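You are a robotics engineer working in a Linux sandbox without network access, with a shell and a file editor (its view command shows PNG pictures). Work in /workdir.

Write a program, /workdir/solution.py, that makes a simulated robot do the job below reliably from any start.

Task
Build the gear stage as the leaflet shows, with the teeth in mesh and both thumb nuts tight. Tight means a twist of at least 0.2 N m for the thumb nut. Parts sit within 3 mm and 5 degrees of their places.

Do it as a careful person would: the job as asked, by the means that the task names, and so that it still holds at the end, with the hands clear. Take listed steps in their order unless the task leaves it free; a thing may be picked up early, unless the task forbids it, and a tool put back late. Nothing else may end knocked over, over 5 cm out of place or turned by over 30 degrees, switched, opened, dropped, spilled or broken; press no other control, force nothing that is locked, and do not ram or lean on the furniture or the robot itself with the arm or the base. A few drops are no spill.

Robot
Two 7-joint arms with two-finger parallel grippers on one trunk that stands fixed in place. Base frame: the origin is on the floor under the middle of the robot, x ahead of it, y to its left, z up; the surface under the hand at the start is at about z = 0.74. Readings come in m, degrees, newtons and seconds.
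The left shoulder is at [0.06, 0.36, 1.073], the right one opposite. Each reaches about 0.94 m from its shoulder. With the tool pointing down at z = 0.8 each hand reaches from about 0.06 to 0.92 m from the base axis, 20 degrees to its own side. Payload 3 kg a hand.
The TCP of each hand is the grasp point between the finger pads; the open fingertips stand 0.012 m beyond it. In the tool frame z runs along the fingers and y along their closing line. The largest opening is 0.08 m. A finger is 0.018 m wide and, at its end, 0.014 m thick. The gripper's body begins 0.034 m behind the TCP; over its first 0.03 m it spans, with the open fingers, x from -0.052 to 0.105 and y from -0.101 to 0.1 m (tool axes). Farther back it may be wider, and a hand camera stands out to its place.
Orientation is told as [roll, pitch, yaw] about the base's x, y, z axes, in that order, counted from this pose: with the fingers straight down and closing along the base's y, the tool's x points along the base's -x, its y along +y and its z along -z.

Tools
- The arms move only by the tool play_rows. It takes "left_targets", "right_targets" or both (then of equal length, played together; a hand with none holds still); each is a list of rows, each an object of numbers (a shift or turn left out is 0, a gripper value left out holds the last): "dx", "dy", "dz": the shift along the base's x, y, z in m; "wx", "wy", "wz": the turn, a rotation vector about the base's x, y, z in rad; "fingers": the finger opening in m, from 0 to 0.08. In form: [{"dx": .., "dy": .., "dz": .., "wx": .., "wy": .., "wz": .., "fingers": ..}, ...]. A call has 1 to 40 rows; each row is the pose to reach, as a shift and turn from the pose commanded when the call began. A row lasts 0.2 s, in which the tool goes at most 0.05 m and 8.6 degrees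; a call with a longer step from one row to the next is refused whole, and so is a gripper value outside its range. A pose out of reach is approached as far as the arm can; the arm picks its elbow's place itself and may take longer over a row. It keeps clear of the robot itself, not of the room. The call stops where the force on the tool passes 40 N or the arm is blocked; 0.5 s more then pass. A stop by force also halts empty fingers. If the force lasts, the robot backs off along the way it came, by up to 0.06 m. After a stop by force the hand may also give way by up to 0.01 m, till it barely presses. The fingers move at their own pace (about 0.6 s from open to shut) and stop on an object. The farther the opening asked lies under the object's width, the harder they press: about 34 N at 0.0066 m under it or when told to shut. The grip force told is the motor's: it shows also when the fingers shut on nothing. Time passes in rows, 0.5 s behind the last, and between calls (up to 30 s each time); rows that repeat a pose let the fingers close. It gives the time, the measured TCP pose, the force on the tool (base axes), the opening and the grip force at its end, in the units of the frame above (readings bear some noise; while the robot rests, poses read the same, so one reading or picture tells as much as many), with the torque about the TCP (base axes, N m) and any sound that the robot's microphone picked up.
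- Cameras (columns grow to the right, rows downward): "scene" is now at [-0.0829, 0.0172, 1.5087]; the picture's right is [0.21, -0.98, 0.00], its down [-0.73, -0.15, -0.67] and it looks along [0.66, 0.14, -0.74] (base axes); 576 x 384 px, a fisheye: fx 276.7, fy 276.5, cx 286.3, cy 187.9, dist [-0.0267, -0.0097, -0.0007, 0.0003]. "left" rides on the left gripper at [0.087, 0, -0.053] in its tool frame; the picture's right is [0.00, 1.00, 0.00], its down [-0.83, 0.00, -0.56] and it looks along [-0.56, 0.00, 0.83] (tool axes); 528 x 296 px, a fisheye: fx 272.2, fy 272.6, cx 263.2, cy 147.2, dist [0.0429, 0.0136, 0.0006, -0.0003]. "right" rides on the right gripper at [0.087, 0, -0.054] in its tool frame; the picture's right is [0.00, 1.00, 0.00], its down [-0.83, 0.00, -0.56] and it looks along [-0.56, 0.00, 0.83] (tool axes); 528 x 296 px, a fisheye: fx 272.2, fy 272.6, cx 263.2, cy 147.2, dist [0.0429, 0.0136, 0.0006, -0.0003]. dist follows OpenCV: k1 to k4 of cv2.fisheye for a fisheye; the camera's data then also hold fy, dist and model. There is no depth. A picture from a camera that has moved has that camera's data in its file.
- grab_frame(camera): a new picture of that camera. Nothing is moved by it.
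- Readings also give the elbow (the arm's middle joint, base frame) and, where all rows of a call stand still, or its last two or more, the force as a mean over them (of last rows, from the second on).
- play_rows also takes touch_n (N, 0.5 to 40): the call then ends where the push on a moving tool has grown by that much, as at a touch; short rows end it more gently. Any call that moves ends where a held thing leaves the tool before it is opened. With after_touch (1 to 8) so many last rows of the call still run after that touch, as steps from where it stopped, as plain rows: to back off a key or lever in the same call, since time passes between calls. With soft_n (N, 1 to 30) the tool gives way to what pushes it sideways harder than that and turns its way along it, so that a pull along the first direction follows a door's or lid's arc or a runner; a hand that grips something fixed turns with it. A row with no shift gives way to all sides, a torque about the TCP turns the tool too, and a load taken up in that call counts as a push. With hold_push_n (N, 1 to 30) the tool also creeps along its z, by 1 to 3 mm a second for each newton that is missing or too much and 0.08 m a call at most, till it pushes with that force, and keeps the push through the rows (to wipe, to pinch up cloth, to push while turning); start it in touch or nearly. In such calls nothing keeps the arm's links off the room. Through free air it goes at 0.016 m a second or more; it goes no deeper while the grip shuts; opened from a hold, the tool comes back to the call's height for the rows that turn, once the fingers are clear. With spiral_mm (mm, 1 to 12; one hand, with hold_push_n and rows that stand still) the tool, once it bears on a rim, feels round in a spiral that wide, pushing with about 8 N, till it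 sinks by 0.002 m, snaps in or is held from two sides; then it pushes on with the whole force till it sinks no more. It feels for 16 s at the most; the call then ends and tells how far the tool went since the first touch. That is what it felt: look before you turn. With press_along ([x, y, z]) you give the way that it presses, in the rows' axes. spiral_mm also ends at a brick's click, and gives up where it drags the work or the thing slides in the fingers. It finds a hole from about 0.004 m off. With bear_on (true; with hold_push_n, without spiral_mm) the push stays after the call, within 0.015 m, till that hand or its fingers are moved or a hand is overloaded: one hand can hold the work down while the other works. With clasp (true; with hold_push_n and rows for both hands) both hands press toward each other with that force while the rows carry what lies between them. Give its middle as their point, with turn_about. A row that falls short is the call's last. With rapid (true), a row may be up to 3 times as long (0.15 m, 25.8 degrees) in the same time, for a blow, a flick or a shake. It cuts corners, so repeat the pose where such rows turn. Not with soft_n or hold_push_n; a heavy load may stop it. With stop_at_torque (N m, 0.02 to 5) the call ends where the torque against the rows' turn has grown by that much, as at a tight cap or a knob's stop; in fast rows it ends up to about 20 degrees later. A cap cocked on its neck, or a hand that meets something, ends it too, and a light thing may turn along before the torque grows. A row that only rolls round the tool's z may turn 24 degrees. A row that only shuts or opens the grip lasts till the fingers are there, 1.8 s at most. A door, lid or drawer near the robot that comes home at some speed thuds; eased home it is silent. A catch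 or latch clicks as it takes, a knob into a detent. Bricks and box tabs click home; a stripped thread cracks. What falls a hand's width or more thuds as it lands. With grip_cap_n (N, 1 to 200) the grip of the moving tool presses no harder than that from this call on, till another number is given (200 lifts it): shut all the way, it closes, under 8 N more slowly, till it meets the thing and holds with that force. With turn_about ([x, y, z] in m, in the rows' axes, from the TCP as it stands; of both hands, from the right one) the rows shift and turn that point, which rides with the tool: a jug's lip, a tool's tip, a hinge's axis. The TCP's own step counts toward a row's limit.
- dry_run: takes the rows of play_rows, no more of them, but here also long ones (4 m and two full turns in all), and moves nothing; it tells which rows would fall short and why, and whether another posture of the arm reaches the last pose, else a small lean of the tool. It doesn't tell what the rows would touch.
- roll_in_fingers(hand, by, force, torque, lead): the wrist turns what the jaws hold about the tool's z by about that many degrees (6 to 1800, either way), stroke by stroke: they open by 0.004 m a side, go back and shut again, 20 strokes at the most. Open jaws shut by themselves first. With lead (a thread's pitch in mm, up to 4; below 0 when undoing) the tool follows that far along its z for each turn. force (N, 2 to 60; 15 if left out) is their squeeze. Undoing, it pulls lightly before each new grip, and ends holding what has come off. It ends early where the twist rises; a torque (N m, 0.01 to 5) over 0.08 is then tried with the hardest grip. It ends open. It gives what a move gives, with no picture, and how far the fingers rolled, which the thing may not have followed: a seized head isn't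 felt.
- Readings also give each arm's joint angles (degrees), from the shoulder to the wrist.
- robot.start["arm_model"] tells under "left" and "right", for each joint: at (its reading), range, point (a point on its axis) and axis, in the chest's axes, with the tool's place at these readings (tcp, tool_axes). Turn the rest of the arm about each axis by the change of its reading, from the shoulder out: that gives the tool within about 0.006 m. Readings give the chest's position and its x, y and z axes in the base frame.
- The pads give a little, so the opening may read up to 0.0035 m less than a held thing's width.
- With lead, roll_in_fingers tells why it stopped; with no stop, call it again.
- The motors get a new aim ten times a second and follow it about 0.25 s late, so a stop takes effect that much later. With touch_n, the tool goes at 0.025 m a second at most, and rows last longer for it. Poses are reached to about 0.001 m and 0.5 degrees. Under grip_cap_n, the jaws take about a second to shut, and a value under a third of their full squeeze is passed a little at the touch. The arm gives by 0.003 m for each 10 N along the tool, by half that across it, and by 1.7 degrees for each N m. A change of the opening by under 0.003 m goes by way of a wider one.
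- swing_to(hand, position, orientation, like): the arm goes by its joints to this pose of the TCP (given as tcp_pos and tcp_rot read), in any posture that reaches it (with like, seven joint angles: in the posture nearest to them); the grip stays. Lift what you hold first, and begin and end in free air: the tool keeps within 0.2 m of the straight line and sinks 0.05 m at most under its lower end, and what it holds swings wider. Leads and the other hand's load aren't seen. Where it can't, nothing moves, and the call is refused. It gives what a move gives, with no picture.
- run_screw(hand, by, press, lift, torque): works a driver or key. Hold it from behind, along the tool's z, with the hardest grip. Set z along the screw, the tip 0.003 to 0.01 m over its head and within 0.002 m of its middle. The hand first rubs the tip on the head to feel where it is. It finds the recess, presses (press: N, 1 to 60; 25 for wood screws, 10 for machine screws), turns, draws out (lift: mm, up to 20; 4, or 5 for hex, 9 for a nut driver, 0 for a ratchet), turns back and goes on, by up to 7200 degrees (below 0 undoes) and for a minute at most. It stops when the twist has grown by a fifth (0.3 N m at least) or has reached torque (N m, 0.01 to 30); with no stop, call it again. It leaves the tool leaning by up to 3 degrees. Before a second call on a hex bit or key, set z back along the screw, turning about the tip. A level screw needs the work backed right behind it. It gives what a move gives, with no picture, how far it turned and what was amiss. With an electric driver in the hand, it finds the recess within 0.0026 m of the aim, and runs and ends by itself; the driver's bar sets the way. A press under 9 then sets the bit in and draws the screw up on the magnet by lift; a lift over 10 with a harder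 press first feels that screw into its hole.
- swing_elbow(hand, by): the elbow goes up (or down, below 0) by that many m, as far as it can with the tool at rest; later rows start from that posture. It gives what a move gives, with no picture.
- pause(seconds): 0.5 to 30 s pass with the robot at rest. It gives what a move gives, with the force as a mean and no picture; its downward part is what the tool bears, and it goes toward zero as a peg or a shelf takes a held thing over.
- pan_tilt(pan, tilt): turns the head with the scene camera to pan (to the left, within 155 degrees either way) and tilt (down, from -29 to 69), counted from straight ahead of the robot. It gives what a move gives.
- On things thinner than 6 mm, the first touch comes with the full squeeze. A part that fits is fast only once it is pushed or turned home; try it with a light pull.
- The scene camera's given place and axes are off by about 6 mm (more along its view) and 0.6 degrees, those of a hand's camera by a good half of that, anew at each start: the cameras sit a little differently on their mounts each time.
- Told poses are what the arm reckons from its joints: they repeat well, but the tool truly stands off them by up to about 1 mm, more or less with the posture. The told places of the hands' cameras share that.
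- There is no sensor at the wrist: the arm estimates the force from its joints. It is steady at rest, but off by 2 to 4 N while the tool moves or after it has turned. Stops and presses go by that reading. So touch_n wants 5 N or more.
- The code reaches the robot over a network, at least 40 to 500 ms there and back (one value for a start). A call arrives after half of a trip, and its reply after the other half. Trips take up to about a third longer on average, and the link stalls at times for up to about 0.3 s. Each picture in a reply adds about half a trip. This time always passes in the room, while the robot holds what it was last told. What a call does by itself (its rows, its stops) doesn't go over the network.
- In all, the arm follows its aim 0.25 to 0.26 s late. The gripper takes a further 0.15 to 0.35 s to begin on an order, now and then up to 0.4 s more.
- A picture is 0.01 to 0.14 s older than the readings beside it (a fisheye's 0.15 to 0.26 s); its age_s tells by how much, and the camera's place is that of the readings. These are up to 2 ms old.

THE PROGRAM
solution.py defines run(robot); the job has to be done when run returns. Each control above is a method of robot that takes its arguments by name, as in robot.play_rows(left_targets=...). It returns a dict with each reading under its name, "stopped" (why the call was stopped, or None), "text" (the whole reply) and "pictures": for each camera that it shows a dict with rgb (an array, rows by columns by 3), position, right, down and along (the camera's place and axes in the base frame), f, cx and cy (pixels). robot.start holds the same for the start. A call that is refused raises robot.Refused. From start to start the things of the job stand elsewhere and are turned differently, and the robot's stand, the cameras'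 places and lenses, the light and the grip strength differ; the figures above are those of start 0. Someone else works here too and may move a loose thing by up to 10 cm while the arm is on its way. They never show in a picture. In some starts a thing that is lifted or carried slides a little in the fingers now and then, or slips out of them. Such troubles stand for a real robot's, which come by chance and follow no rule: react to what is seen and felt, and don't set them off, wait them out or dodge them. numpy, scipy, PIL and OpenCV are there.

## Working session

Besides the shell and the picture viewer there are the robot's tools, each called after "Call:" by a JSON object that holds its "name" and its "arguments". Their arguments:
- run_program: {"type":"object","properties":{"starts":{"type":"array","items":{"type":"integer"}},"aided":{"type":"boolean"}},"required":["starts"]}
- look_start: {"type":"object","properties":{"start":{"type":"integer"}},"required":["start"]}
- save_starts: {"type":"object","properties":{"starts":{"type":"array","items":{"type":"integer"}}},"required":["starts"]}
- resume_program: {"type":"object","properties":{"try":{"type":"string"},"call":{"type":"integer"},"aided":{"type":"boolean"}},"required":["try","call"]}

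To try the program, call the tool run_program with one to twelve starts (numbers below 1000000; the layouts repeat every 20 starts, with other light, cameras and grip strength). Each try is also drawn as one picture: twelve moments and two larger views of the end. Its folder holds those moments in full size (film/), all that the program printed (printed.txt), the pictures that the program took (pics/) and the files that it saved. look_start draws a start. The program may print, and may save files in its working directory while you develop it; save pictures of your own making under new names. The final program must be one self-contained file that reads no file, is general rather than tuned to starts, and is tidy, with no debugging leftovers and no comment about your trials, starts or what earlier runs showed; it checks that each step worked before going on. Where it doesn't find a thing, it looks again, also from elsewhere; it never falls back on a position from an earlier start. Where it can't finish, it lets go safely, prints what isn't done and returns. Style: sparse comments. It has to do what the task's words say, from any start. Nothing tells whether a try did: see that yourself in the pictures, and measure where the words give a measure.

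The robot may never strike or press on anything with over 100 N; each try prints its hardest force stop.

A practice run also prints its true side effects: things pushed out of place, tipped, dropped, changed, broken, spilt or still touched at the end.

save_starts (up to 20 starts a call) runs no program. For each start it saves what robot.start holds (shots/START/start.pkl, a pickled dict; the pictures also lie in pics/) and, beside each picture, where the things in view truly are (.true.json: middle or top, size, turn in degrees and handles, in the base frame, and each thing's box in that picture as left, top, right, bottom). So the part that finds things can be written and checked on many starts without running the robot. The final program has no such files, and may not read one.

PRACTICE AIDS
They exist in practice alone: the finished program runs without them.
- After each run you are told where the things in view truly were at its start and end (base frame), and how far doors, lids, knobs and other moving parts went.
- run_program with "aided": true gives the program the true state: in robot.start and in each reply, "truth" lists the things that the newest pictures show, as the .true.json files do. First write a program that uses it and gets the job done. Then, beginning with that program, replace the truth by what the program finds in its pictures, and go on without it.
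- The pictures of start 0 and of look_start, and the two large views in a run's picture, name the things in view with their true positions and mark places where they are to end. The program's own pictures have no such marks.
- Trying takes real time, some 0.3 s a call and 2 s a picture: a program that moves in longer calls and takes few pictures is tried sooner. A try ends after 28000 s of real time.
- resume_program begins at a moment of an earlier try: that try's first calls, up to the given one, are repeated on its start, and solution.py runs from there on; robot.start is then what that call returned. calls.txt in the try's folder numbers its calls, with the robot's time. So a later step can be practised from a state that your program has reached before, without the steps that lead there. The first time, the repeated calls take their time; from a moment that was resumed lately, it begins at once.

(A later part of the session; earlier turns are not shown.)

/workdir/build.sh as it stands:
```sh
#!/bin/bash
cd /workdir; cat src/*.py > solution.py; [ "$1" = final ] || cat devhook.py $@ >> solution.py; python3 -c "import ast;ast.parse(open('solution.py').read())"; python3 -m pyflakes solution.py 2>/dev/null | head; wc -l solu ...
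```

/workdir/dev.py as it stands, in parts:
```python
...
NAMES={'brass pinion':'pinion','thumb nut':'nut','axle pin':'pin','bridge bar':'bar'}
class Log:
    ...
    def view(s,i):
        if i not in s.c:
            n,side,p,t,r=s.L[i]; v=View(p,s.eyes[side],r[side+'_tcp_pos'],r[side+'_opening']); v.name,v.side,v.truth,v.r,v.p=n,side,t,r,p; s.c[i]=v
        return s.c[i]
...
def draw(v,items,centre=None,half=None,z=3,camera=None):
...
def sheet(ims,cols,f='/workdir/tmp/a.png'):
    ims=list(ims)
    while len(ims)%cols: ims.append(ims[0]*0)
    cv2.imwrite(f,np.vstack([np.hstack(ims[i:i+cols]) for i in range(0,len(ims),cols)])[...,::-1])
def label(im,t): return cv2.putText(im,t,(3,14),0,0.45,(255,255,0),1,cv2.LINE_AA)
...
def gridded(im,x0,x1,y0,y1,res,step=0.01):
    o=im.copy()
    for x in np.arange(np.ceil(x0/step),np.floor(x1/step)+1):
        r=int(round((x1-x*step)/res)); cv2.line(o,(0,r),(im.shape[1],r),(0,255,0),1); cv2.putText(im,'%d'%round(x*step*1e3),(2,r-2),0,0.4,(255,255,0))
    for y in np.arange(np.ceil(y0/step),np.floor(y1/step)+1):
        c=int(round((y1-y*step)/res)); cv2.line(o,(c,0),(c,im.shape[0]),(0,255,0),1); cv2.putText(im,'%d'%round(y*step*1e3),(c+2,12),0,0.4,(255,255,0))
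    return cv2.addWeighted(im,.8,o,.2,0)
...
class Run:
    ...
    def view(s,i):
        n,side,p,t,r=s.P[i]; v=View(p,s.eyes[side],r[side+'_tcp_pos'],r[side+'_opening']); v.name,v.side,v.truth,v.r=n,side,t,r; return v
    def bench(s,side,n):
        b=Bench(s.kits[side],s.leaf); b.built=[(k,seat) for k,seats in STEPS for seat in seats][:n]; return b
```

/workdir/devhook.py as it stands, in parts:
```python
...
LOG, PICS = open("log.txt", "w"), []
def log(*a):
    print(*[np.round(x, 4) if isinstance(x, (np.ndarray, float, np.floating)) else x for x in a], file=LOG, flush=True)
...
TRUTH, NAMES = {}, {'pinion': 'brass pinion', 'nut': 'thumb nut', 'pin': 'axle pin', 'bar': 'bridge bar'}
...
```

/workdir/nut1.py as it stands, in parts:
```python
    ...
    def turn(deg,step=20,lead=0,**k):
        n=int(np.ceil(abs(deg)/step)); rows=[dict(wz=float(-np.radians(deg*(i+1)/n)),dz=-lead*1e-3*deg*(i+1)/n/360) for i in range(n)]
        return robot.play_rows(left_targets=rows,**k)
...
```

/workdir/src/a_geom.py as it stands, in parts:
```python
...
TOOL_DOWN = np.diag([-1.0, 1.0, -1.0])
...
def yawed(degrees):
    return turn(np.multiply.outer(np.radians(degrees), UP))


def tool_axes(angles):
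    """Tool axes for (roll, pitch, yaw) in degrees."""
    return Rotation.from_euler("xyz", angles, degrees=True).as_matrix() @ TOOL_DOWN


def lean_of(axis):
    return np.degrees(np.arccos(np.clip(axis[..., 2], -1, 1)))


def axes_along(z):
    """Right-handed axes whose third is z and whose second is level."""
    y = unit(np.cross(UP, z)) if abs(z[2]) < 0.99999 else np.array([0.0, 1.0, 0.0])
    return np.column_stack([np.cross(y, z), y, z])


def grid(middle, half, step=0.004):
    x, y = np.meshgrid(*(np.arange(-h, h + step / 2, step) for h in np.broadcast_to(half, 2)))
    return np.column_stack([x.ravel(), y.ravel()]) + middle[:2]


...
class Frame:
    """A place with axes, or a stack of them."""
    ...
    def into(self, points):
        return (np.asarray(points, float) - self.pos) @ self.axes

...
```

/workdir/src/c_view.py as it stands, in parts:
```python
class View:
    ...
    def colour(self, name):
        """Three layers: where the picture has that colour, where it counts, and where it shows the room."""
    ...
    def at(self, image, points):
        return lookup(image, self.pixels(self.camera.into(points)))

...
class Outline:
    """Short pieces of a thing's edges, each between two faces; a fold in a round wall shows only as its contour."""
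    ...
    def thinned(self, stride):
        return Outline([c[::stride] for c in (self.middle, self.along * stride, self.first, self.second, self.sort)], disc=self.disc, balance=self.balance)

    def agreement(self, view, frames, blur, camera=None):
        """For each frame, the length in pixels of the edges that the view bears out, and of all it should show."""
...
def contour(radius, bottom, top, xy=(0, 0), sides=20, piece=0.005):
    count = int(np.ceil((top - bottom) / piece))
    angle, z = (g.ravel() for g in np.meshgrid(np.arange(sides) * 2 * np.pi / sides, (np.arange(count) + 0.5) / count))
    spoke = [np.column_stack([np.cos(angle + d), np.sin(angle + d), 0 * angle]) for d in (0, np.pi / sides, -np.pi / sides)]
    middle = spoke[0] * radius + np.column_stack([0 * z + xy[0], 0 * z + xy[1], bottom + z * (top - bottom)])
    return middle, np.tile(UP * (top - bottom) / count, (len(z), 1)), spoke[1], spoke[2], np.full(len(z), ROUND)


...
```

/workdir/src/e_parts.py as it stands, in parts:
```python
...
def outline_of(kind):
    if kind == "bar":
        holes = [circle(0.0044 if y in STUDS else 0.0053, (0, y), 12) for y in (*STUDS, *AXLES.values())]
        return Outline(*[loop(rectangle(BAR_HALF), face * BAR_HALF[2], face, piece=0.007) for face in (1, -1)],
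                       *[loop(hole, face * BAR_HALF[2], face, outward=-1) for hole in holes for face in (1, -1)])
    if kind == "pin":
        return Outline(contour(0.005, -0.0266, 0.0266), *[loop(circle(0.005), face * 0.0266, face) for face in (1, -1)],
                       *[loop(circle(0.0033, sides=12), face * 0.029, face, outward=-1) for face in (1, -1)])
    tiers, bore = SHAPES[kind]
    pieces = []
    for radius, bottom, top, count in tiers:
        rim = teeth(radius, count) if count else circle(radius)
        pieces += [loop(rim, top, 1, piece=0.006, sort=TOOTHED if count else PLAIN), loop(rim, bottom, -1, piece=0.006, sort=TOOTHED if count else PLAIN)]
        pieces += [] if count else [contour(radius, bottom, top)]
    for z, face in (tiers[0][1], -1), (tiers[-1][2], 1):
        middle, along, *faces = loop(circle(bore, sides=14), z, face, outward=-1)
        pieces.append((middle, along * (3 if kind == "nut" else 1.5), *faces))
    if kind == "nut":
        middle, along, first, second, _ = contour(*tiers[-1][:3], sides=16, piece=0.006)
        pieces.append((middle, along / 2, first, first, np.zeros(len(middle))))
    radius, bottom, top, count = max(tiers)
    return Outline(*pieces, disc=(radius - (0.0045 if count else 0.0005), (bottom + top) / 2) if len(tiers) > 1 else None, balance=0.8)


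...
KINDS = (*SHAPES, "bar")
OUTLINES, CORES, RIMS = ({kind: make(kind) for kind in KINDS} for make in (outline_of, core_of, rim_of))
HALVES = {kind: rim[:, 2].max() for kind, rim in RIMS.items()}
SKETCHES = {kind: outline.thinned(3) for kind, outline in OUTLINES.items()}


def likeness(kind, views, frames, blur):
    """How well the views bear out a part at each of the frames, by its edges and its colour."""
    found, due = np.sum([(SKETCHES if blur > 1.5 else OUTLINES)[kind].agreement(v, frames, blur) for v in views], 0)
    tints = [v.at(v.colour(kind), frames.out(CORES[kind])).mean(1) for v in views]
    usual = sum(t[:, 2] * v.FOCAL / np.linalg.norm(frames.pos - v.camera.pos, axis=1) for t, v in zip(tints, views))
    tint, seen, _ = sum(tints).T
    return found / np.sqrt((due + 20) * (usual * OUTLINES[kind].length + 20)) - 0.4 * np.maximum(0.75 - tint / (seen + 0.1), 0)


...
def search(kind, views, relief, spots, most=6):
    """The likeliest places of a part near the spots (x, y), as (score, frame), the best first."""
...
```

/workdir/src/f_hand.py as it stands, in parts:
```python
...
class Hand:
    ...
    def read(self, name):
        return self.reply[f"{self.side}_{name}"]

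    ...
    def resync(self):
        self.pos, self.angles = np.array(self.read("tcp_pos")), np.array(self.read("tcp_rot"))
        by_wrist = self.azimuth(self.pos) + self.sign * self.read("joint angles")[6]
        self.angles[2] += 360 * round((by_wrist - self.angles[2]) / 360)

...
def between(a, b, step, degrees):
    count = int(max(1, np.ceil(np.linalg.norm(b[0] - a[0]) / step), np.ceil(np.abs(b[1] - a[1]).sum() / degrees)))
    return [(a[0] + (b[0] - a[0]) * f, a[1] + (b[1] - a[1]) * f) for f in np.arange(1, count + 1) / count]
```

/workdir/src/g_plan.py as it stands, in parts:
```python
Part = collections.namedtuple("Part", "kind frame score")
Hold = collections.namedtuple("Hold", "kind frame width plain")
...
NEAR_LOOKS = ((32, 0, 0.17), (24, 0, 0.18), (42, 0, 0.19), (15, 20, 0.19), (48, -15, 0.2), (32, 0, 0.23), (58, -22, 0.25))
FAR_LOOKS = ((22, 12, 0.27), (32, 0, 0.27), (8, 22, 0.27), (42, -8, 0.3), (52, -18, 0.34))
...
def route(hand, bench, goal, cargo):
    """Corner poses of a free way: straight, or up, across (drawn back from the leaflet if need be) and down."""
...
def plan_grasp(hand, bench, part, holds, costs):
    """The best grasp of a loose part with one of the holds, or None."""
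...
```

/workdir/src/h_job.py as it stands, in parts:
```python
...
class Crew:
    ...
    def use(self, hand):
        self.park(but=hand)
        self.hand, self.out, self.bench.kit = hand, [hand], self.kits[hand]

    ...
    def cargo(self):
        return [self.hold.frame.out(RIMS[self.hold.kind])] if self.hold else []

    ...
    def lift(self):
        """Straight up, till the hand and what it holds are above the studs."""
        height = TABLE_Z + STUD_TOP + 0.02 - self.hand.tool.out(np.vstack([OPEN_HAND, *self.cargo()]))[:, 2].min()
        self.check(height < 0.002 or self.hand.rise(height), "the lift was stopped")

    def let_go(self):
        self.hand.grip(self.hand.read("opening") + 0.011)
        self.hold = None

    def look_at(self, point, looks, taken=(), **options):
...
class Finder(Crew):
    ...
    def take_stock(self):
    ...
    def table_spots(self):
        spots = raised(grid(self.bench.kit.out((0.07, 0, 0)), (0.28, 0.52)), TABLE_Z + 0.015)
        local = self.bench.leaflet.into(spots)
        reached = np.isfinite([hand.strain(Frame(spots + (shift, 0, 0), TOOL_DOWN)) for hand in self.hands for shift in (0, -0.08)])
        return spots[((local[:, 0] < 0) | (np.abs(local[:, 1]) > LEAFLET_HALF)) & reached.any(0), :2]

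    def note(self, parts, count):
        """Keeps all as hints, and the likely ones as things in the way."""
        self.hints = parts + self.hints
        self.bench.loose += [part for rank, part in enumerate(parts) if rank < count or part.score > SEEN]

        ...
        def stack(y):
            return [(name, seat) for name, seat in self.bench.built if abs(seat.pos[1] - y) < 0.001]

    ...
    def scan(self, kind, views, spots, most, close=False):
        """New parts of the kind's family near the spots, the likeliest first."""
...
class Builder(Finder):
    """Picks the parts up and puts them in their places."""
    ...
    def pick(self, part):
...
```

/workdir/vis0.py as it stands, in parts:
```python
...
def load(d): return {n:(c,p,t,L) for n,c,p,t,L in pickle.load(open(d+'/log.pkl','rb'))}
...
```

View /workdir/tmp/a.png

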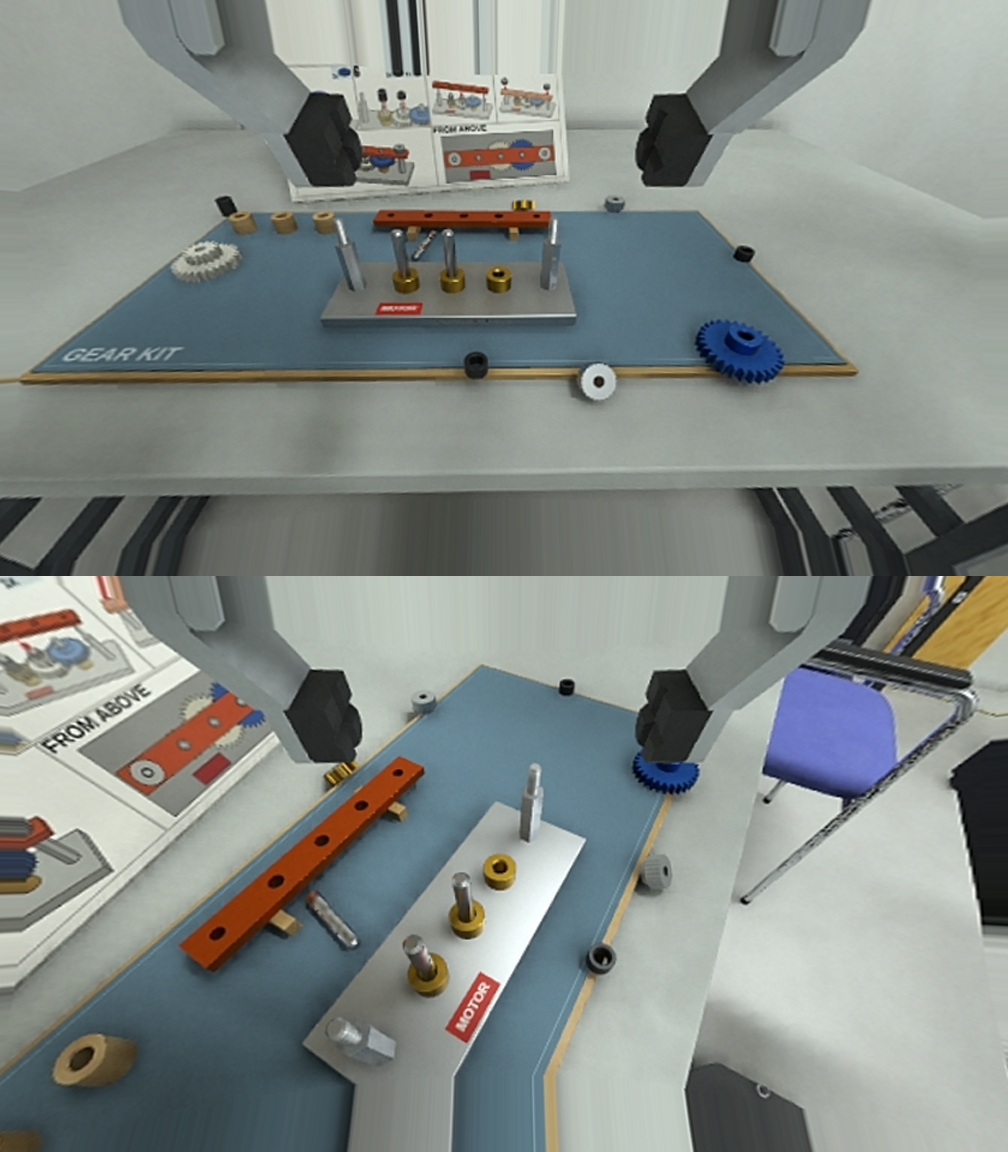

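```bash
cd /workdir && cat >> dev.py <<'EOF'
class Stub:
    def __init__(s,k): s.start=pickle.load(open('/workdir/shots/%d/start.pkl'%(k%20),'rb'))
def finder(R,k,side,n):
    F=Builder(Stub(k)); F.bench=R.bench(side,n); F.hand=F.hands[side=='right']; F.kits={h:R.kits[h.side] for h in F.hands}; return F
def loose_from_truth(truth,skip=()):
    out=[]
    for t in truth:
        kind=NAMES.get(t['name'],t['name'])
        if kind in KINDS and kind not in skip: out.append(Part(kind,Frame(t['centre'],yawed(t['yaw']+90) if kind=='bar' else np.eye(3)),1.0))
    return out
def ptx(p,truth):
    T=[t for t in truth if NAMES.get(t['name'],t['name'])==p.kind]; t=min(T,key=lambda t:np.linalg.norm(t['centre']-p.frame.pos)) if T else None
    e=(p.frame.pos-t['centre'])*1e3 if t else np.full(3,99.)
    return '%.2f %s lean %.0f %s'%(p.score,np.round(p.frame.pos,3).tolist(),lean_of(p.frame.axis),'TRUE %s tilt %s'%(np.round(e,1),t['tilt']) if np.linalg.norm(e)<15 else 'false')
EOF
python3 - <<'EOF'
p='/workdir/src/e_parts.py'; s=open(p).read()
s=s.replace('''SKETCHES = {kind: outline.thinned(3) for kind, outline in OUTLINES.items()}
''','''SKETCHES = {kind: outline.thinned(3) for kind, outline in OUTLINES.items()}
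PAST_PIN = [Outline(contour(0.005, z - 0.009, z + 0.009, sides=10, piece=0.006)) for z in (-0.043, 0.043)]
''')
s=s.replace('''    tints = [v.at(v.colour(kind), frames.out(CORES[kind])).mean(1) for v in views]
''','''    if kind == "pin":
        # Edges that run on past the ends belong to something longer.
        found -= 1.5 * sum(np.maximum(sum(past.agreement(v, frames, blur)[0] for v in views), 0) for past in PAST_PIN)
    tints = [v.at(v.colour(kind), frames.out(CORES[kind])).mean(1) for v in views]
''')
open(p,'w').write(s)
EOF
cat > tmp/v.py <<'EOF'
exec(open('/workdir/dev.py').read())
R=Run('016_start42')
import re
L=open('/workdir/runs/016_start42/log.txt').read().split('\n')
pairs=[];last=[]
for l in L:
    m=re.search(r' pic (\d+) ',l)
    if m: last.append(int(m.group(1)))
    if l.startswith('SCAN pin') and last[-1]>30: pairs.append(last[-2:])
alltruth={}
for pr in pairs:
    vs=[R.view(i) for i in pr]; F=finder(R,42,vs[0].side,2)
    truth=sum([p[3] for p in R.P[2:18]],[]); truth=list({(t['name'],round(t['centre'][0],2),round(t['centre'][1],2)):t for t in truth}.values())
    F.bench.loose=loose_from_truth(truth,('pin',))
    T=[dict(name='axle pin',centre=[0.642,0.061,0.754],tilt=90)]
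    spots=F.table_spots(); spots=spots[np.linalg.norm(spots-(0.555,0.03),axis=1)<0.2]
    t=time.time(); r=F.scan('pin',vs,spots,4); print(pr,'%.1f'%(time.time()-t),' | '.join(ptx(p,T) for p in r))
    r=F.scan('pin',vs,grid(np.array([0.64,0.065]),0.018,0.003),1,close=True); print('     close',' | '.join(ptx(p,T) for p in r))
EOF
python3 tmp/v.py
```

```text
[31, 32] 2.2 0.51 [0.517, 0.096, 0.766] lean 90 false | 0.49 [0.625, 0.068, 0.779] lean 15 false | 0.45 [0.64, 0.065, 0.762] lean 70 TRUE [-1.7  4.1  8.4] tilt 90 | 0.44 [0.46, -0.139, 0.745] lean 90 false
     close 0.42 [0.642, 0.062, 0.754] lean 90 TRUE [0.3 1.2 0.2] tilt 90
[33, 34] 2.5 0.49 [0.638, 0.064, 0.754] lean 90 TRUE [-4.1  3.   0.2] tilt 90 | 0.46 [0.62, 0.076, 0.779] lean 16 false | 0.37 [0.468, -0.135, 0.755] lean 69 false | 0.29 [0.735, 0.065, 0.754] lean 90 false
     close 0.47 [0.642, 0.062, 0.754] lean 90 TRUE [0.4 1.3 0.2] tilt 90
[38, 39] 2.7 0.54 [0.384, 0.019, 0.77] lean 15 false | 0.50 [0.41, -0.026, 0.745] lean 90 false | 0.32 [0.641, 0.062, 0.758] lean 84 TRUE [-1.1  0.9  4.1] tilt 90
     close 0.36 [0.64, 0.062, 0.759] lean 83 TRUE [-1.5  1.   4.5] tilt 90
[43, 44] 2.1 0.71 [0.391, -0.045, 0.77] lean 15 false | 0.59 [0.383, 0.022, 0.771] lean 15 false | 0.42 [0.636, 0.062, 0.754] lean 90 TRUE [-6.4  1.1  0.2] tilt 90 | 0.33 [0.739, 0.09, 0.754] lean 90 false
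     close 0.44 [0.642, 0.06, 0.754] lean 90 TRUE [-0.1 -0.5  0.2] tilt 90
[48, 49] 1.9 0.77 [0.641, 0.07, 0.764] lean 68 TRUE [-0.7  9.   9.9] tilt 90 | 0.68 [0.393, 0.059, 0.769] lean 8 false | 0.34 [0.752, 0.039, 0.745] lean 90 false
     close 0.52 [0.642, 0.067, 0.755] lean 82 TRUE [0.1 5.7 1.1] tilt 90
[53, 54] 2.0 0.68 [0.392, 0.058, 0.77] lean 16 false | 0.58 [0.642, 0.064, 0.754] lean 90 TRUE [0.1 2.8 0.2] tilt 90 | 0.34 [0.468, 0.178, 0.753] lean 82 false | 0.32 [0.742, -0.0, 0.754] lean 81 false
     close 0.58 [0.642, 0.064, 0.754] lean 90 TRUE [0.1 2.9 0.2] tilt 90
[55, 56] 2.1 0.40 [0.642, 0.061, 0.754] lean 90 TRUE [-0.3  0.1  0.2] tilt 90 | 0.37 [0.739, -0.007, 0.754] lean 90 false | 0.31 [0.458, -0.033, 0.768] lean 9 false | 0.28 [0.459, -0.136, 0.748] lean 82 false
     close 0.41 [0.642, 0.061, 0.754] lean 90 TRUE [-0.1  0.2  0.2] tilt 90
[57, 58] 1.9 0.51 [0.397, -0.052, 0.768] lean 15 false | 0.45 [0.635, 0.065, 0.754] lean 90 TRUE [-7.2  4.   0.2] tilt 90 | 0.28 [0.627, 0.071, 0.779] lean 15 false | 0.27 [0.402, 0.073, 0.745] lean 90 false
     close 0.32 [0.642, 0.061, 0.754] lean 90 TRUE [0.5 0.1 0.2] tilt 90
[59, 60] 1.9 0.49 [0.643, 0.063, 0.754] lean 90 TRUE [0.6 1.6 0.2] tilt 90 | 0.41 [0.471, -0.11, 0.777] lean 13 false | 0.36 [0.464, -0.126, 0.77] lean 15 false
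     close 0.49 [0.643, 0.063, 0.756] lean 87 TRUE [0.6 1.6 1.8] tilt 90
[61, 62] 1.4 0.63 [0.369, -0.005, 0.745] lean 90 false | 0.57 [0.569, 0.07, 0.774] lean 74 false | 0.54 [0.519, 0.041, 0.766] lean 90 false | 0.46 [0.619, 0.065, 0.779] lean 15 false
     close 
[66, 67] 1.2 0.96 [0.54, 0.121, 0.786] lean 50 false | 0.66 [0.514, -0.003, 0.766] lean 90 false | 0.50 [0.393, 0.071, 0.77] lean 14 false | 0.39 [0.366, 0.067, 0.745] lean 90 false
     close 
[71, 72] 0.9 0.94 [0.515, 0.086, 0.766] lean 90 false | 0.74 [0.538, 0.121, 0.773] lean 68 false | 0.35 [0.468, 0.049, 0.755] lean 73 false
     close 
[72, 73] 1.4 0.76 [0.515, 0.086, 0.766] lean 90 false | 0.75 [0.365, -0.034, 0.745] lean 90 false | 0.59 [0.365, -0.01, 0.745] lean 90 false | 0.31 [0.441, -0.074, 0.769] lean 12 false
     close 
```

```bash
cd /workdir && cat > droppins.py <<'EOF'

def _run(robot):
    B = Builder(robot); B.take_stock(); bench = B.bench; kit = bench.kit
    rng = np.random.default_rng(int(abs(robot.start['left_tcp_pos'][0]) * 1e4))
    pins = [p for p in bench.loose if p.kind == 'pin']
    def true_pins(): return [t for t in TRUTH['now'] or [] if t['name'] == 'axle pin']
    known = [p.frame.pos for p in pins]
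    def drop(goal):
        hand = B.hand
        poses, here = [], (hand.pos, hand.angles)
        for there in route(hand, bench, goal, B.cargo()):
            poses += between(here, there, 0.04, 8); here = there
        k = max(1, int(len(poses) * rng.uniform(0.35, 1.0)))
        start, rows = tool_axes(hand.angles), []
        for i, (pos, ang) in enumerate(poses[:22]):
            spin = Rotation.from_matrix(tool_axes(ang) @ start.T).as_rotvec()
            rows.append(dict(zip(("dx", "dy", "dz", "wx", "wy", "wz"), map(float, (*(pos - hand.pos), *spin))), fingers=0.03 if i >= k - 2 else 0.0))
        hand.reply = robot.play_rows(left_targets=rows); hand.resync(); B.hold = None
        robot.pause(seconds=2)
        return poses[min(k, len(poses) - 1)][0]
    def find_true(place):
        for point in [place] + list(kit.out([(0.05, 0.2, 0), (0.05, -0.15, 0), (0.2, 0, 0), (-0.08, 0.1, 0), (0.1, 0.4, 0)])):
            try: v = B.look_at(np.append(point[:2], 0.755), FAR_LOOKS)
            except Trouble: continue
            T = [t for t in true_pins() if all(np.linalg.norm(t['centre'] - k) > 0.004 for k in known)]
            if T: return T[0], v
        return None, None
    for n in range(3):
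        part = pins[n]; B.use(B.hands[0]); B.pick(part); known = [k for k in known if k is not part.frame.pos]
        for rep in range(3):
            seat = kit.out((0, rng.uniform(-0.05, 0.05), 0.137)) if rep == 0 else kit.out((rng.uniform(-0.1, 0.2), rng.uniform(-0.05, 0.36), 0.137 if rep == 0 else 0.11))
            try:
                place = drop((seat, B.hand.angles * (0, 0, 1)))
                t, v = find_true(place)
                print('drop at', np.round(kit.into(place), 2), '->', t and (np.round(kit.into(t['centre']), 3), t['yaw'], t['tilt']))
                if not t: break
                c = np.array(t['centre']); first = len(PICS) - 1
                vs = [v, B.look_at(c + (0.03, -0.03, 0), FAR_LOOKS, [v])]; near = []
                for _ in range(3): near.append(B.look_at(c + rng.normal(0, 0.003, 3), NEAR_LOOKS, near))
                log('SAMPLE', first, len(PICS), t)
                a = np.radians(t['yaw']); tl = np.radians(t['tilt'])
                part = Part('pin', Frame(c, axes_along(np.array([-np.sin(a) * np.sin(tl), np.cos(a) * np.sin(tl), np.cos(tl)]))), 1.0)
                B.note([part], 1)
                if rep == 2 or t['tilt'] < 80: known.append(c); break
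                holds = [Hold('pin', Frame((0, 0, 0.005), turn((0, np.radians(s * 90), 0)) @ TOOL_DOWN), 0.01, False) for s in (1, -1)]
                g = plan_grasp(B.hand, bench, part, holds, [0, 0])
                if g is None: known.append(c); break
                globals()['choose_grasp'], keep = (lambda *a: g), choose_grasp
                try: B.pick(part)
                finally: globals()['choose_grasp'] = keep
            except Trouble as e:
                print(e); B.hold = None; B.let_go(); B.lift(); known.append(c); break
EOF
python3 - <<'EOF'
import pickle,sys
exec(open('/workdir/dev.py').read())
R=Run('016_start42'); v=R.view(32); t=[t for t in v.truth if t['name']=='axle pin'][2]; print(t)
F=finder(R,42,'left',2); r=F.scan('pin',[R.view(31),v],grid(np.array([0.64,0.065]),0.018,0.003),1,close=True); print(r[0].frame.axis)
EOF
./build.sh droppins.py
```

```text
{'name': 'axle pin', 'centre': [0.642, 0.061, 0.754], 'size': [0.01, 0.01, 0.058], 'yaw': 76.0, 'tilt': 90, 'foot_top_z': [0.747, 0.761]}
[ 0.96 -0.28  0.  ]
1686 solution.py
```

Call:
{"name": "run_program", "arguments": {"starts": [43,49,52,57], "aided": true}}

```text
start 43: the program ran to its end; ended at 186 s after 92 calls; force stops 0; side effects: none; picture: runs/017_start43/film.png
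truly, at the start (base frame, m): axle pin middle [0.59, 0.04, 0.778], turned -90.0 degrees; axle pin middle [0.59, 0.09, 0.778], turned -90.0 degrees; axle pin middle [0.59, 0.14, 0.778], turned -90.0 degrees; brass pinion middle [0.538, -0.07, 0.754], turned 70.0 degrees; double gear middle [0.555, 0.214, 0.755], turned 137.0 degrees; output gear middle [0.575, -0.314, 0.759], turned 100.0 degrees; short spacer middle [0.635, -0.319, 0.754], turned -40.0 degrees; short spacer middle [0.397, -0.405, 0.754], turned 159.0 degrees; long spacer middle [0.366, -0.088, 0.76], turned -170.0 degrees; bridge bar middle [0.585, -0.13, 0.765], turned -90.0 degrees; thumb nut middle [0.332, -0.22, 0.748], turned 153.0 degrees; thumb nut middle [0.655, -0.119, 0.75], turned 172.0 degrees; gear plate middle [0.455, -0.13, 0.79], turned -90.0 degrees; gear kit board middle [0.505, -0.13, 0.754], turned -90.0 degrees
truly, at the end (base frame, m): axle pin middle [0.593, -0.037, 0.754], turned 150.0 degrees; axle pin middle [0.401, 0.08, 0.754], turned -21.0 degrees; axle pin middle [0.566, -0.036, 0.754], turned -60.0 degrees; brass pinion middle [0.538, -0.07, 0.754], turned 70.0 degrees; double gear middle [0.555, 0.214, 0.755], turned 137.0 degrees; output gear middle [0.575, -0.314, 0.759], turned 100.0 degrees; short spacer middle [0.635, -0.319, 0.754], turned -40.0 degrees; short spacer middle [0.397, -0.405, 0.754], turned 159.0 degrees; long spacer middle [0.366, -0.088, 0.76], turned -170.0 degrees; bridge bar middle [0.585, -0.13, 0.765], turned -90.0 degrees; thumb nut middle [0.332, -0.22, 0.748], turned 153.0 degrees; thumb nut middle [0.655, -0.119, 0.75], turned 172.0 degrees; gear plate middle [0.455, -0.13, 0.79], turned -90.0 degrees; gear kit board middle [0.505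, -0.13, 0.754], turned -90.0 degrees; gear stage leaflet middle [0.799, -0.175, 0.873], turned -87.0 degrees
drop at [0.05 0.09 0.14] -> (array([0.096, 0.118, 0.014]), -29.0, 90)
drop at [0.08 0.13 0.15] -> (array([0.109, 0.11 , 0.014]), 151.0, 90)
drop at [0.06 0.11 0.15] -> (array([0.138, 0.093, 0.014]), 150.0, 90)
t 186 calls 92 pics 33 cpu 27 mem 527

start 49: the program ran to its end; ended at 163 s after 92 calls; force stops 0; side effects: none; picture: runs/017_start49/film.png
truly, at the start (base frame, m): axle pin middle [0.54, 0.19, 0.778], turned -90.0 degrees; axle pin middle [0.54, 0.24, 0.778], turned -90.0 degrees; axle pin middle [0.54, 0.29, 0.778], turned -90.0 degrees; brass pinion middle [0.29, 0.152, 0.745], turned -64.0 degrees; double gear middle [0.685, 0.266, 0.75], turned 10.0 degrees; output gear middle [0.361, -0.229, 0.759], turned 69.0 degrees; short spacer middle [0.569, -0.257, 0.754], turned -14.0 degrees; short spacer middle [0.494, -0.297, 0.754], turned -117.0 degrees; long spacer middle [0.275, -0.124, 0.751], turned -93.0 degrees; bridge bar middle [0.535, 0.02, 0.765], turned -90.0 degrees; thumb nut middle [0.333, -0.042, 0.757], turned 151.0 degrees; thumb nut middle [0.494, -0.345, 0.748], turned -167.0 degrees; gear kit board middle [0.455, 0.02, 0.754], turned -90.0 degrees; gear plate middle [0.405, 0.02, 0.79], turned -90.0 degrees; gear stage leaflet middle [0.775, -0.021, 0.873], turned -99.0 degrees
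truly, at the end (base frame, m): axle pin middle [0.527, 0.119, 0.754], turned -29.0 degrees; axle pin middle [0.674, -0.001, 0.745], turned -9.0 degrees; axle pin middle [0.493, 0.084, 0.754], turned 5.0 degrees; brass pinion middle [0.29, 0.152, 0.745], turned -64.0 degrees; double gear middle [0.685, 0.266, 0.75], turned 10.0 degrees; output gear middle [0.361, -0.229, 0.759], turned 69.0 degrees; short spacer middle [0.569, -0.257, 0.754], turned -14.0 degrees; short spacer middle [0.494, -0.297, 0.754], turned -117.0 degrees; long spacer middle [0.275, -0.124, 0.751], turned -93.0 degrees; bridge bar middle [0.535, 0.02, 0.765], turned -90.0 degrees; thumb nut middle [0.333, -0.042, 0.757], turned 151.0 degrees; thumb nut middle [0.494, -0.345, 0.748], turned -167.0 degrees; gear kit board middle [0.455, 0.02, 0.754], turned -90.0 degrees; gear plate middle [0.405, 0.02, 0.79], turned -90.0 degrees; gear stage leaflet middle [0.775, -0.021, 0.873], turned -99.0 degrees
drop at [0.07 0.08 0.15] -> (array([0.098, 0.111, 0.014]), -30.0, 90)
drop at [-0.   -0.04  0.14] -> (array([ 0.268, -0.022,  0.005]), -9.0, 90)
drop at [-0.    0.03  0.14] -> (array([0.122, 0.098, 0.014]), -29.0, 90)
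t 163 calls 92 pics 33 cpu 23 mem 498

start 52: the program ran to its end; ended at 179 s after 94 calls; force stops 0; side effects: none; picture: runs/017_start52/film.png
truly, at the start (base frame, m): axle pin middle [0.54, 0.19, 0.778], turned -90.0 degrees; axle pin middle [0.54, 0.24, 0.778], turned -90.0 degrees; axle pin middle [0.54, 0.29, 0.778], turned -90.0 degrees; brass pinion middle [0.325, -0.041, 0.754], turned -9.0 degrees; double gear middle [0.375, 0.227, 0.759], turned 148.0 degrees; output gear middle [0.527, -0.298, 0.759], turned -17.0 degrees; short spacer middle [0.406, -0.354, 0.745], turned 38.0 degrees; short spacer middle [0.275, -0.221, 0.745], turned 168.0 degrees; long spacer middle [0.505, 0.209, 0.76], turned 15.0 degrees; bridge bar middle [0.535, 0.02, 0.765], turned -90.0 degrees; thumb nut middle [0.304, -0.118, 0.75], turned 53.0 degrees; thumb nut middle [0.532, -0.173, 0.757], turned -156.0 degrees; gear kit board middle [0.455, 0.02, 0.754], turned -90.0 degrees; gear plate middle [0.405, 0.02, 0.79], turned -90.0 degrees; gear stage leaflet middle [0.772, -0.032, 0.873], turned -84.0 degrees
truly, at the end (base frame, m): axle pin middle [0.505, 0.062, 0.754], turned -178.0 degrees; axle pin middle [0.49, 0.044, 0.754], turned -11.0 degrees; axle pin middle [0.483, 0.185, 0.778], turned -90.0 degrees; brass pinion middle [0.325, -0.041, 0.754], turned -9.0 degrees; double gear middle [0.375, 0.227, 0.759], turned 148.0 degrees; output gear middle [0.527, -0.298, 0.759], turned -17.0 degrees; short spacer middle [0.406, -0.354, 0.745], turned 38.0 degrees; short spacer middle [0.275, -0.221, 0.745], turned 168.0 degrees; long spacer middle [0.505, 0.209, 0.76], turned 15.0 degrees; bridge bar middle [0.535, 0.02,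 0.765], turned -90.0 degrees; thumb nut middle [0.304, -0.118, 0.75], turned 53.0 degrees; thumb nut middle [0.532, -0.173, 0.757], turned -156.0 degrees; gear kit board middle [0.455, 0.02, 0.754], turned -90.0 degrees; gear plate middle [0.405, 0.02, 0.79], turned -90.0 degrees; gear stage leaflet middle [0.772, -0.032, 0.873], turned -84.0 degrees
drop at [0.07 0.08 0.15] -> (array([0.097, 0.041, 0.014]), -178.0, 90)
drop at [0.   0.03 0.14] -> (array([0.085, 0.024, 0.014]), -11.0, 90)
drop at [0.05 0.11 0.14] -> (array([0.078, 0.165, 0.038]), -90.0, 0)
t 179 calls 94 pics 33 cpu 24 mem 502

start 57: the program ran to its end; ended at 100 s after 44 calls; force stops 0; side effects: none; picture: runs/017_start57/film.png
truly, at the start (base frame, m): axle pin middle [0.59, 0.19, 0.778], turned -90.0 degrees; axle pin middle [0.59, 0.24, 0.778], turned -90.0 degrees; axle pin middle [0.59, 0.29, 0.778], turned -90.0 degrees; brass pinion middle [0.573, 0.387, 0.745], turned 37.0 degrees; double gear middle [0.506, 0.276, 0.759], turned 60.0 degrees; output gear middle [0.615, -0.288, 0.759], turned 85.0 degrees; short spacer middle [0.326, -0.125, 0.745], turned -105.0 degrees; short spacer middle [0.631, 0.148, 0.754], turned -85.0 degrees; long spacer middle [0.659, 0.312, 0.751], turned -147.0 degrees; bridge bar middle [0.585, 0.02, 0.765], turned -90.0 degrees; thumb nut middle [0.466, -0.191, 0.757], turned -36.0 degrees; thumb nut middle [0.539, -0.06, 0.757], turned -65.0 degrees; gear plate middle [0.455, 0.02, 0.79], turned -90.0 degrees; gear kit board middle [0.505, 0.02, 0.754], turned -90.0 degrees; gear stage leaflet middle [0.819, -0.068, 0.873], turned -103.0 degrees
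truly, at the end (base frame, m): axle pin middle [0.59, 0.189, 0.778], turned -80.0 degrees; axle pin middle [0.59, 0.24, 0.778], turned -90.0 degrees; brass pinion middle [0.573, 0.387, 0.745], turned 37.0 degrees; double gear middle [0.506, 0.276, 0.759], turned 60.0 degrees; output gear middle [0.615, -0.288, 0.759], turned 85.0 degrees; short spacer middle [0.326, -0.125, 0.745], turned -105.0 degrees; short spacer middle [0.631, 0.148, 0.754], turned -85.0 degrees; long spacer middle [0.659, 0.312, 0.751], turned -147.0 degrees; bridge bar middle [0.585, 0.02, 0.765], turned -90.0 degrees; thumb nut middle [0.466, -0.191, 0.757], turned -36.0 degrees; thumb nut middle [0.539, -0.06, 0.757], turned -65.0 degrees; gear kit board middle [0.505, 0.02, 0.754], turned -90.0 degrees; gear plate middle [0.455, 0.02, 0.79], turned -90.0 degrees; gear stage leaflet middle [0.819, -0.068, 0.873], turned -103.0 degrees
 is not part.frame.pos]
                                       ~~~~~~^^^^^^
  File "solution.py", line 1364, in pick
    self.lift()
    ~~~~~~~~~^^
  File "solution.py", line 1144, in lift
    self.check(height < 0.002 or self.hand.rise(height), "the lift was stopped")
    ~~~~~~~~~~^^^^^^^^^^^^^^^^^^^^^^^^^^^^^^^^^^^^^^^^^^^^^^^^^^^^^^^^^^^^^^^^^^
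  File "solution.py", line 1126, in check
    self.check_hold()
    ~~~~~~~~~~~~~~~^^
  File "solution.py", line 1123, in check_hold
    raise Trouble(f"the {self.hold.kind} is not in the fingers")
<run_path>.Trouble: the pin is not in the fingers

t 100 calls 44 pics 18 cpu 24 mem 517
```

```bash
cd /workdir && cat >> dev.py <<'EOF'
def samples(pattern='*'):
    import re
    for d in sorted(glob.glob('/workdir/runs/%s/log.txt'%pattern)):
        S=[l for l in open(d) if l.startswith('SAMPLE')]
        if S:
            name=d.split('/')[-2]; R=Run(name)
            for l in S:
                m=re.match(r'SAMPLE (\d+) (\d+) (.*)',l); yield R,int(name.split('start')[1]),int(m.group(1)),int(m.group(2)),eval(m.group(3))
EOF
cat > tmp/v.py <<'EOF'
exec(open('/workdir/dev.py').read())
ims=[]
for R,k,a,b,t in samples('017*'):
    for i in range(a,b):
        v=R.view(i); ims.append(label(draw(v,[],np.array(t['centre']),55,z=2),'%d %d'%(k,i)))
sheet(ims[:5]+ims[15:25]+ims[30:35]+ims[40:45],5)
EOF
python3 tmp/v.py
```

```text
(no output)
```

View /workdir/tmp/a.png

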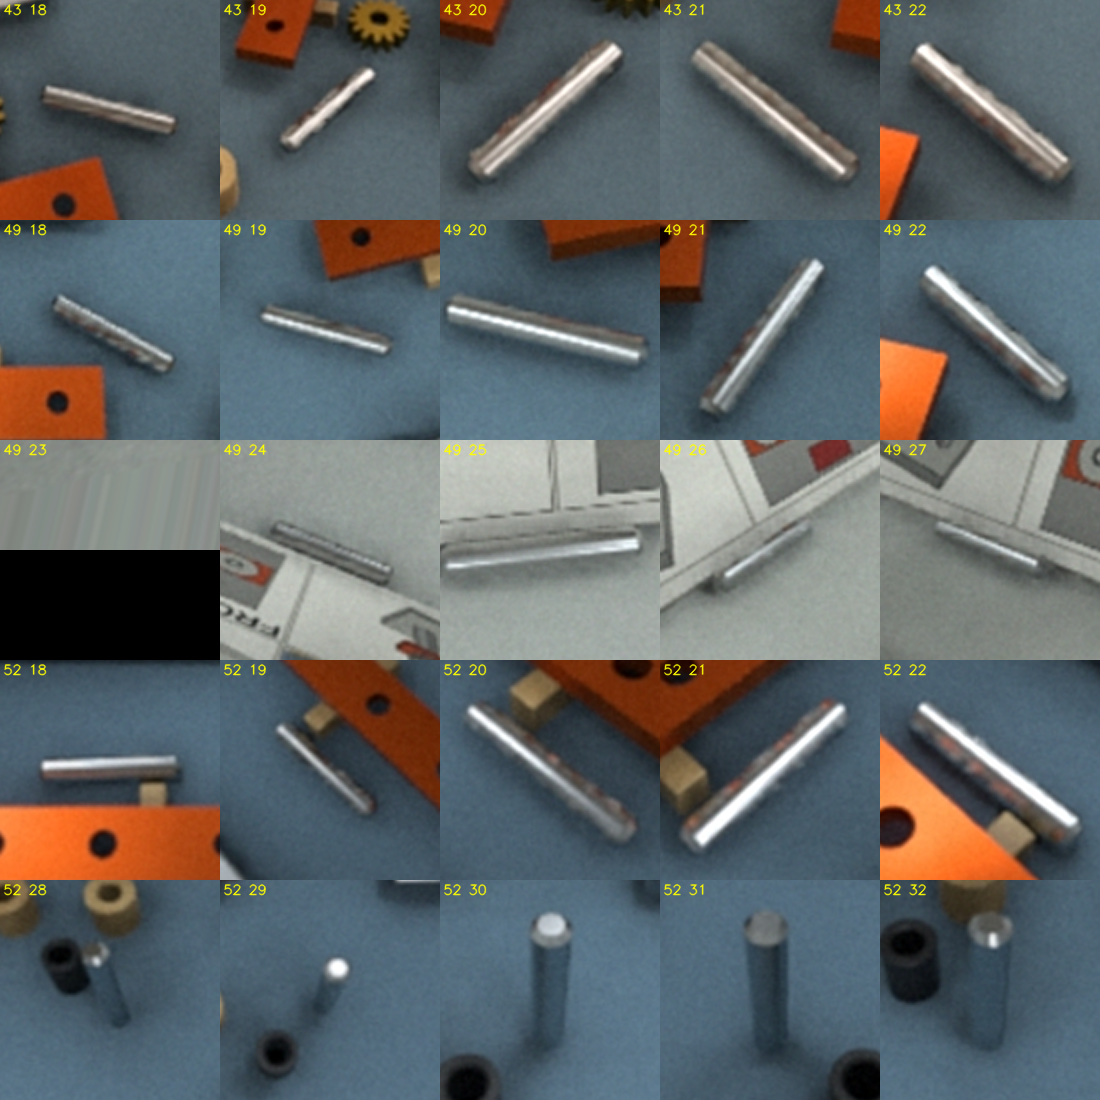

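```bash
cd /workdir && cat > tmp/v.py <<'EOF'
exec(open('/workdir/dev.py').read())
def ridge(v,s=1.5):
    g=cv2.GaussianBlur(np.log(np.float32(v.image).min(2)+30),(0,0),s)
    d=lambda a,b: cv2.Sobel(g,-1,a,b,ksize=3)/(8 if a+b==1 else 4)
    c,sn=d(2,0)-d(0,2),2*d(1,1); size=np.hypot(c,sn)
    st=np.maximum(np.minimum(size,(size-d(2,0)-d(0,2))/2)-0.9/s*np.hypot(d(1,0),d(0,1)),0)
    return np.clip(st/0.02,0,1)*v.seen
ims=[]
for d,i in (('016_start42',32),('017_start49',24)):
    v=Run(d).view(i); ims+= [v.image[::-1,::-1][40:440,80:760],np.uint8(np.dstack([ridge(v)*255]*3))[::-1,::-1][40:440,80:760]]
sheet(ims,2)
EOF
python3 tmp/v.py
```

```text
(no output)
```

View /workdir/tmp/a.png

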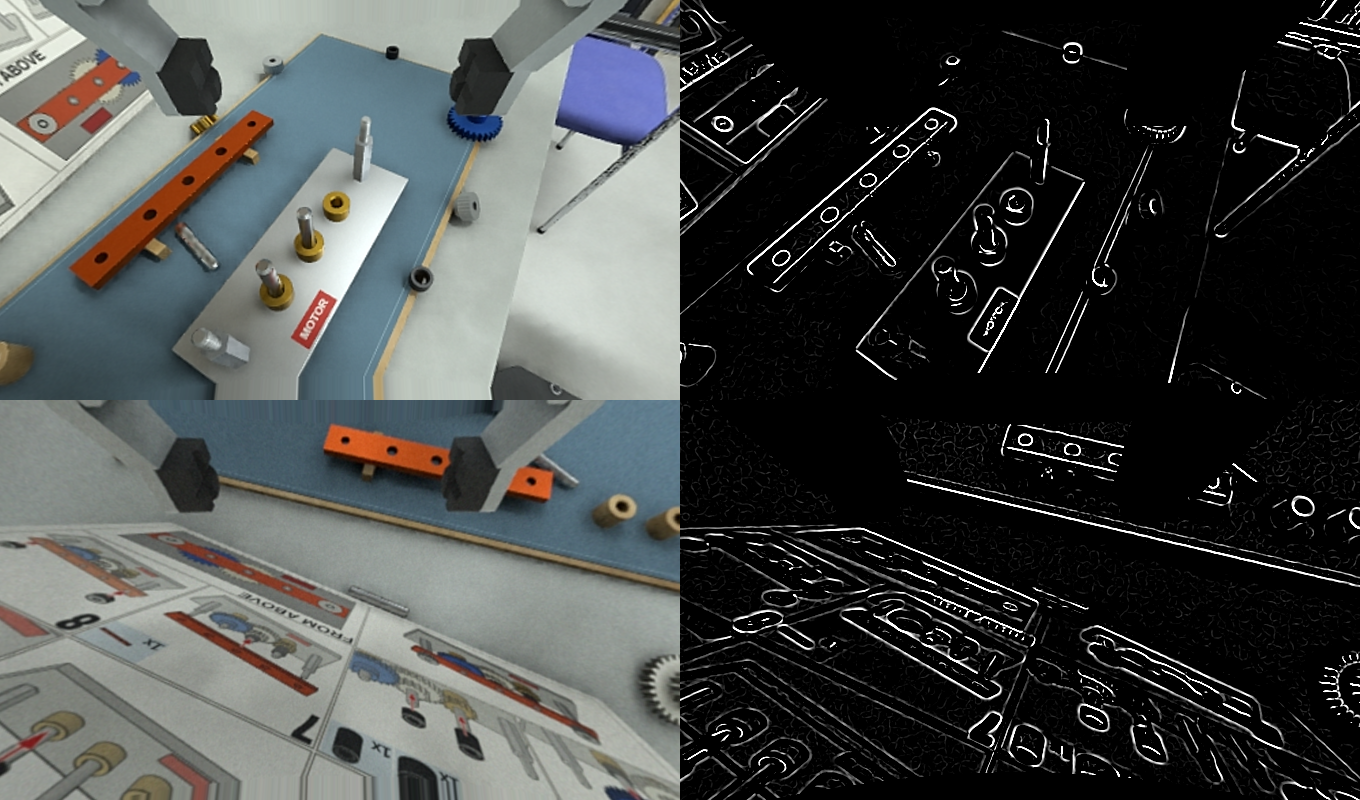

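```bash
cd /workdir && cat > tmp/v.py <<'EOF'
exec(open('/workdir/dev.py').read())
ims=[]
for k in (0,1,2,3,6,8,11,13,17):
    d=pickle.load(open('shots/%d/start.pkl'%k,'rb')); p=d['pictures']['scene']
    T=json.load(open('shots/%d/pics/000_scene.true.json'%k)); T=T if isinstance(T,list) else T.get('things',T)
    c=[t for t in T if t['name']=='gear plate'][0]['centre']
    r=0.004; xs=np.arange(0.7,-0.3,-r); ys=np.arange(0.85,-0.85,-r)
    X=np.stack(np.broadcast_arrays(xs[:,None]+c[0],ys[None,:]+c[1],0.74),-1)
    A=np.column_stack([p['right'],p['down'],p['along']]); L=(X-p['position'])@A
    uv,_=cv2.fisheye.projectPoints(L.reshape(-1,1,3),np.zeros(3),np.zeros(3),np.array([[p['f'],0,p['cx']],[0,p['fy'],p['cy']],[0,0,1]]),np.array(p['dist'],float))
    im=cv2.remap(p['rgb'],np.float32(uv.reshape(*X.shape[:2],2)),None,cv2.INTER_LINEAR)
    ims.append(label(gridded(im,-0.3,0.7,-0.85,0.85,r,0.1),'      k%d %s'%(k,c[:2])))
sheet(ims,3)
EOF
python3 tmp/v.py
```

```text
(no output)
```

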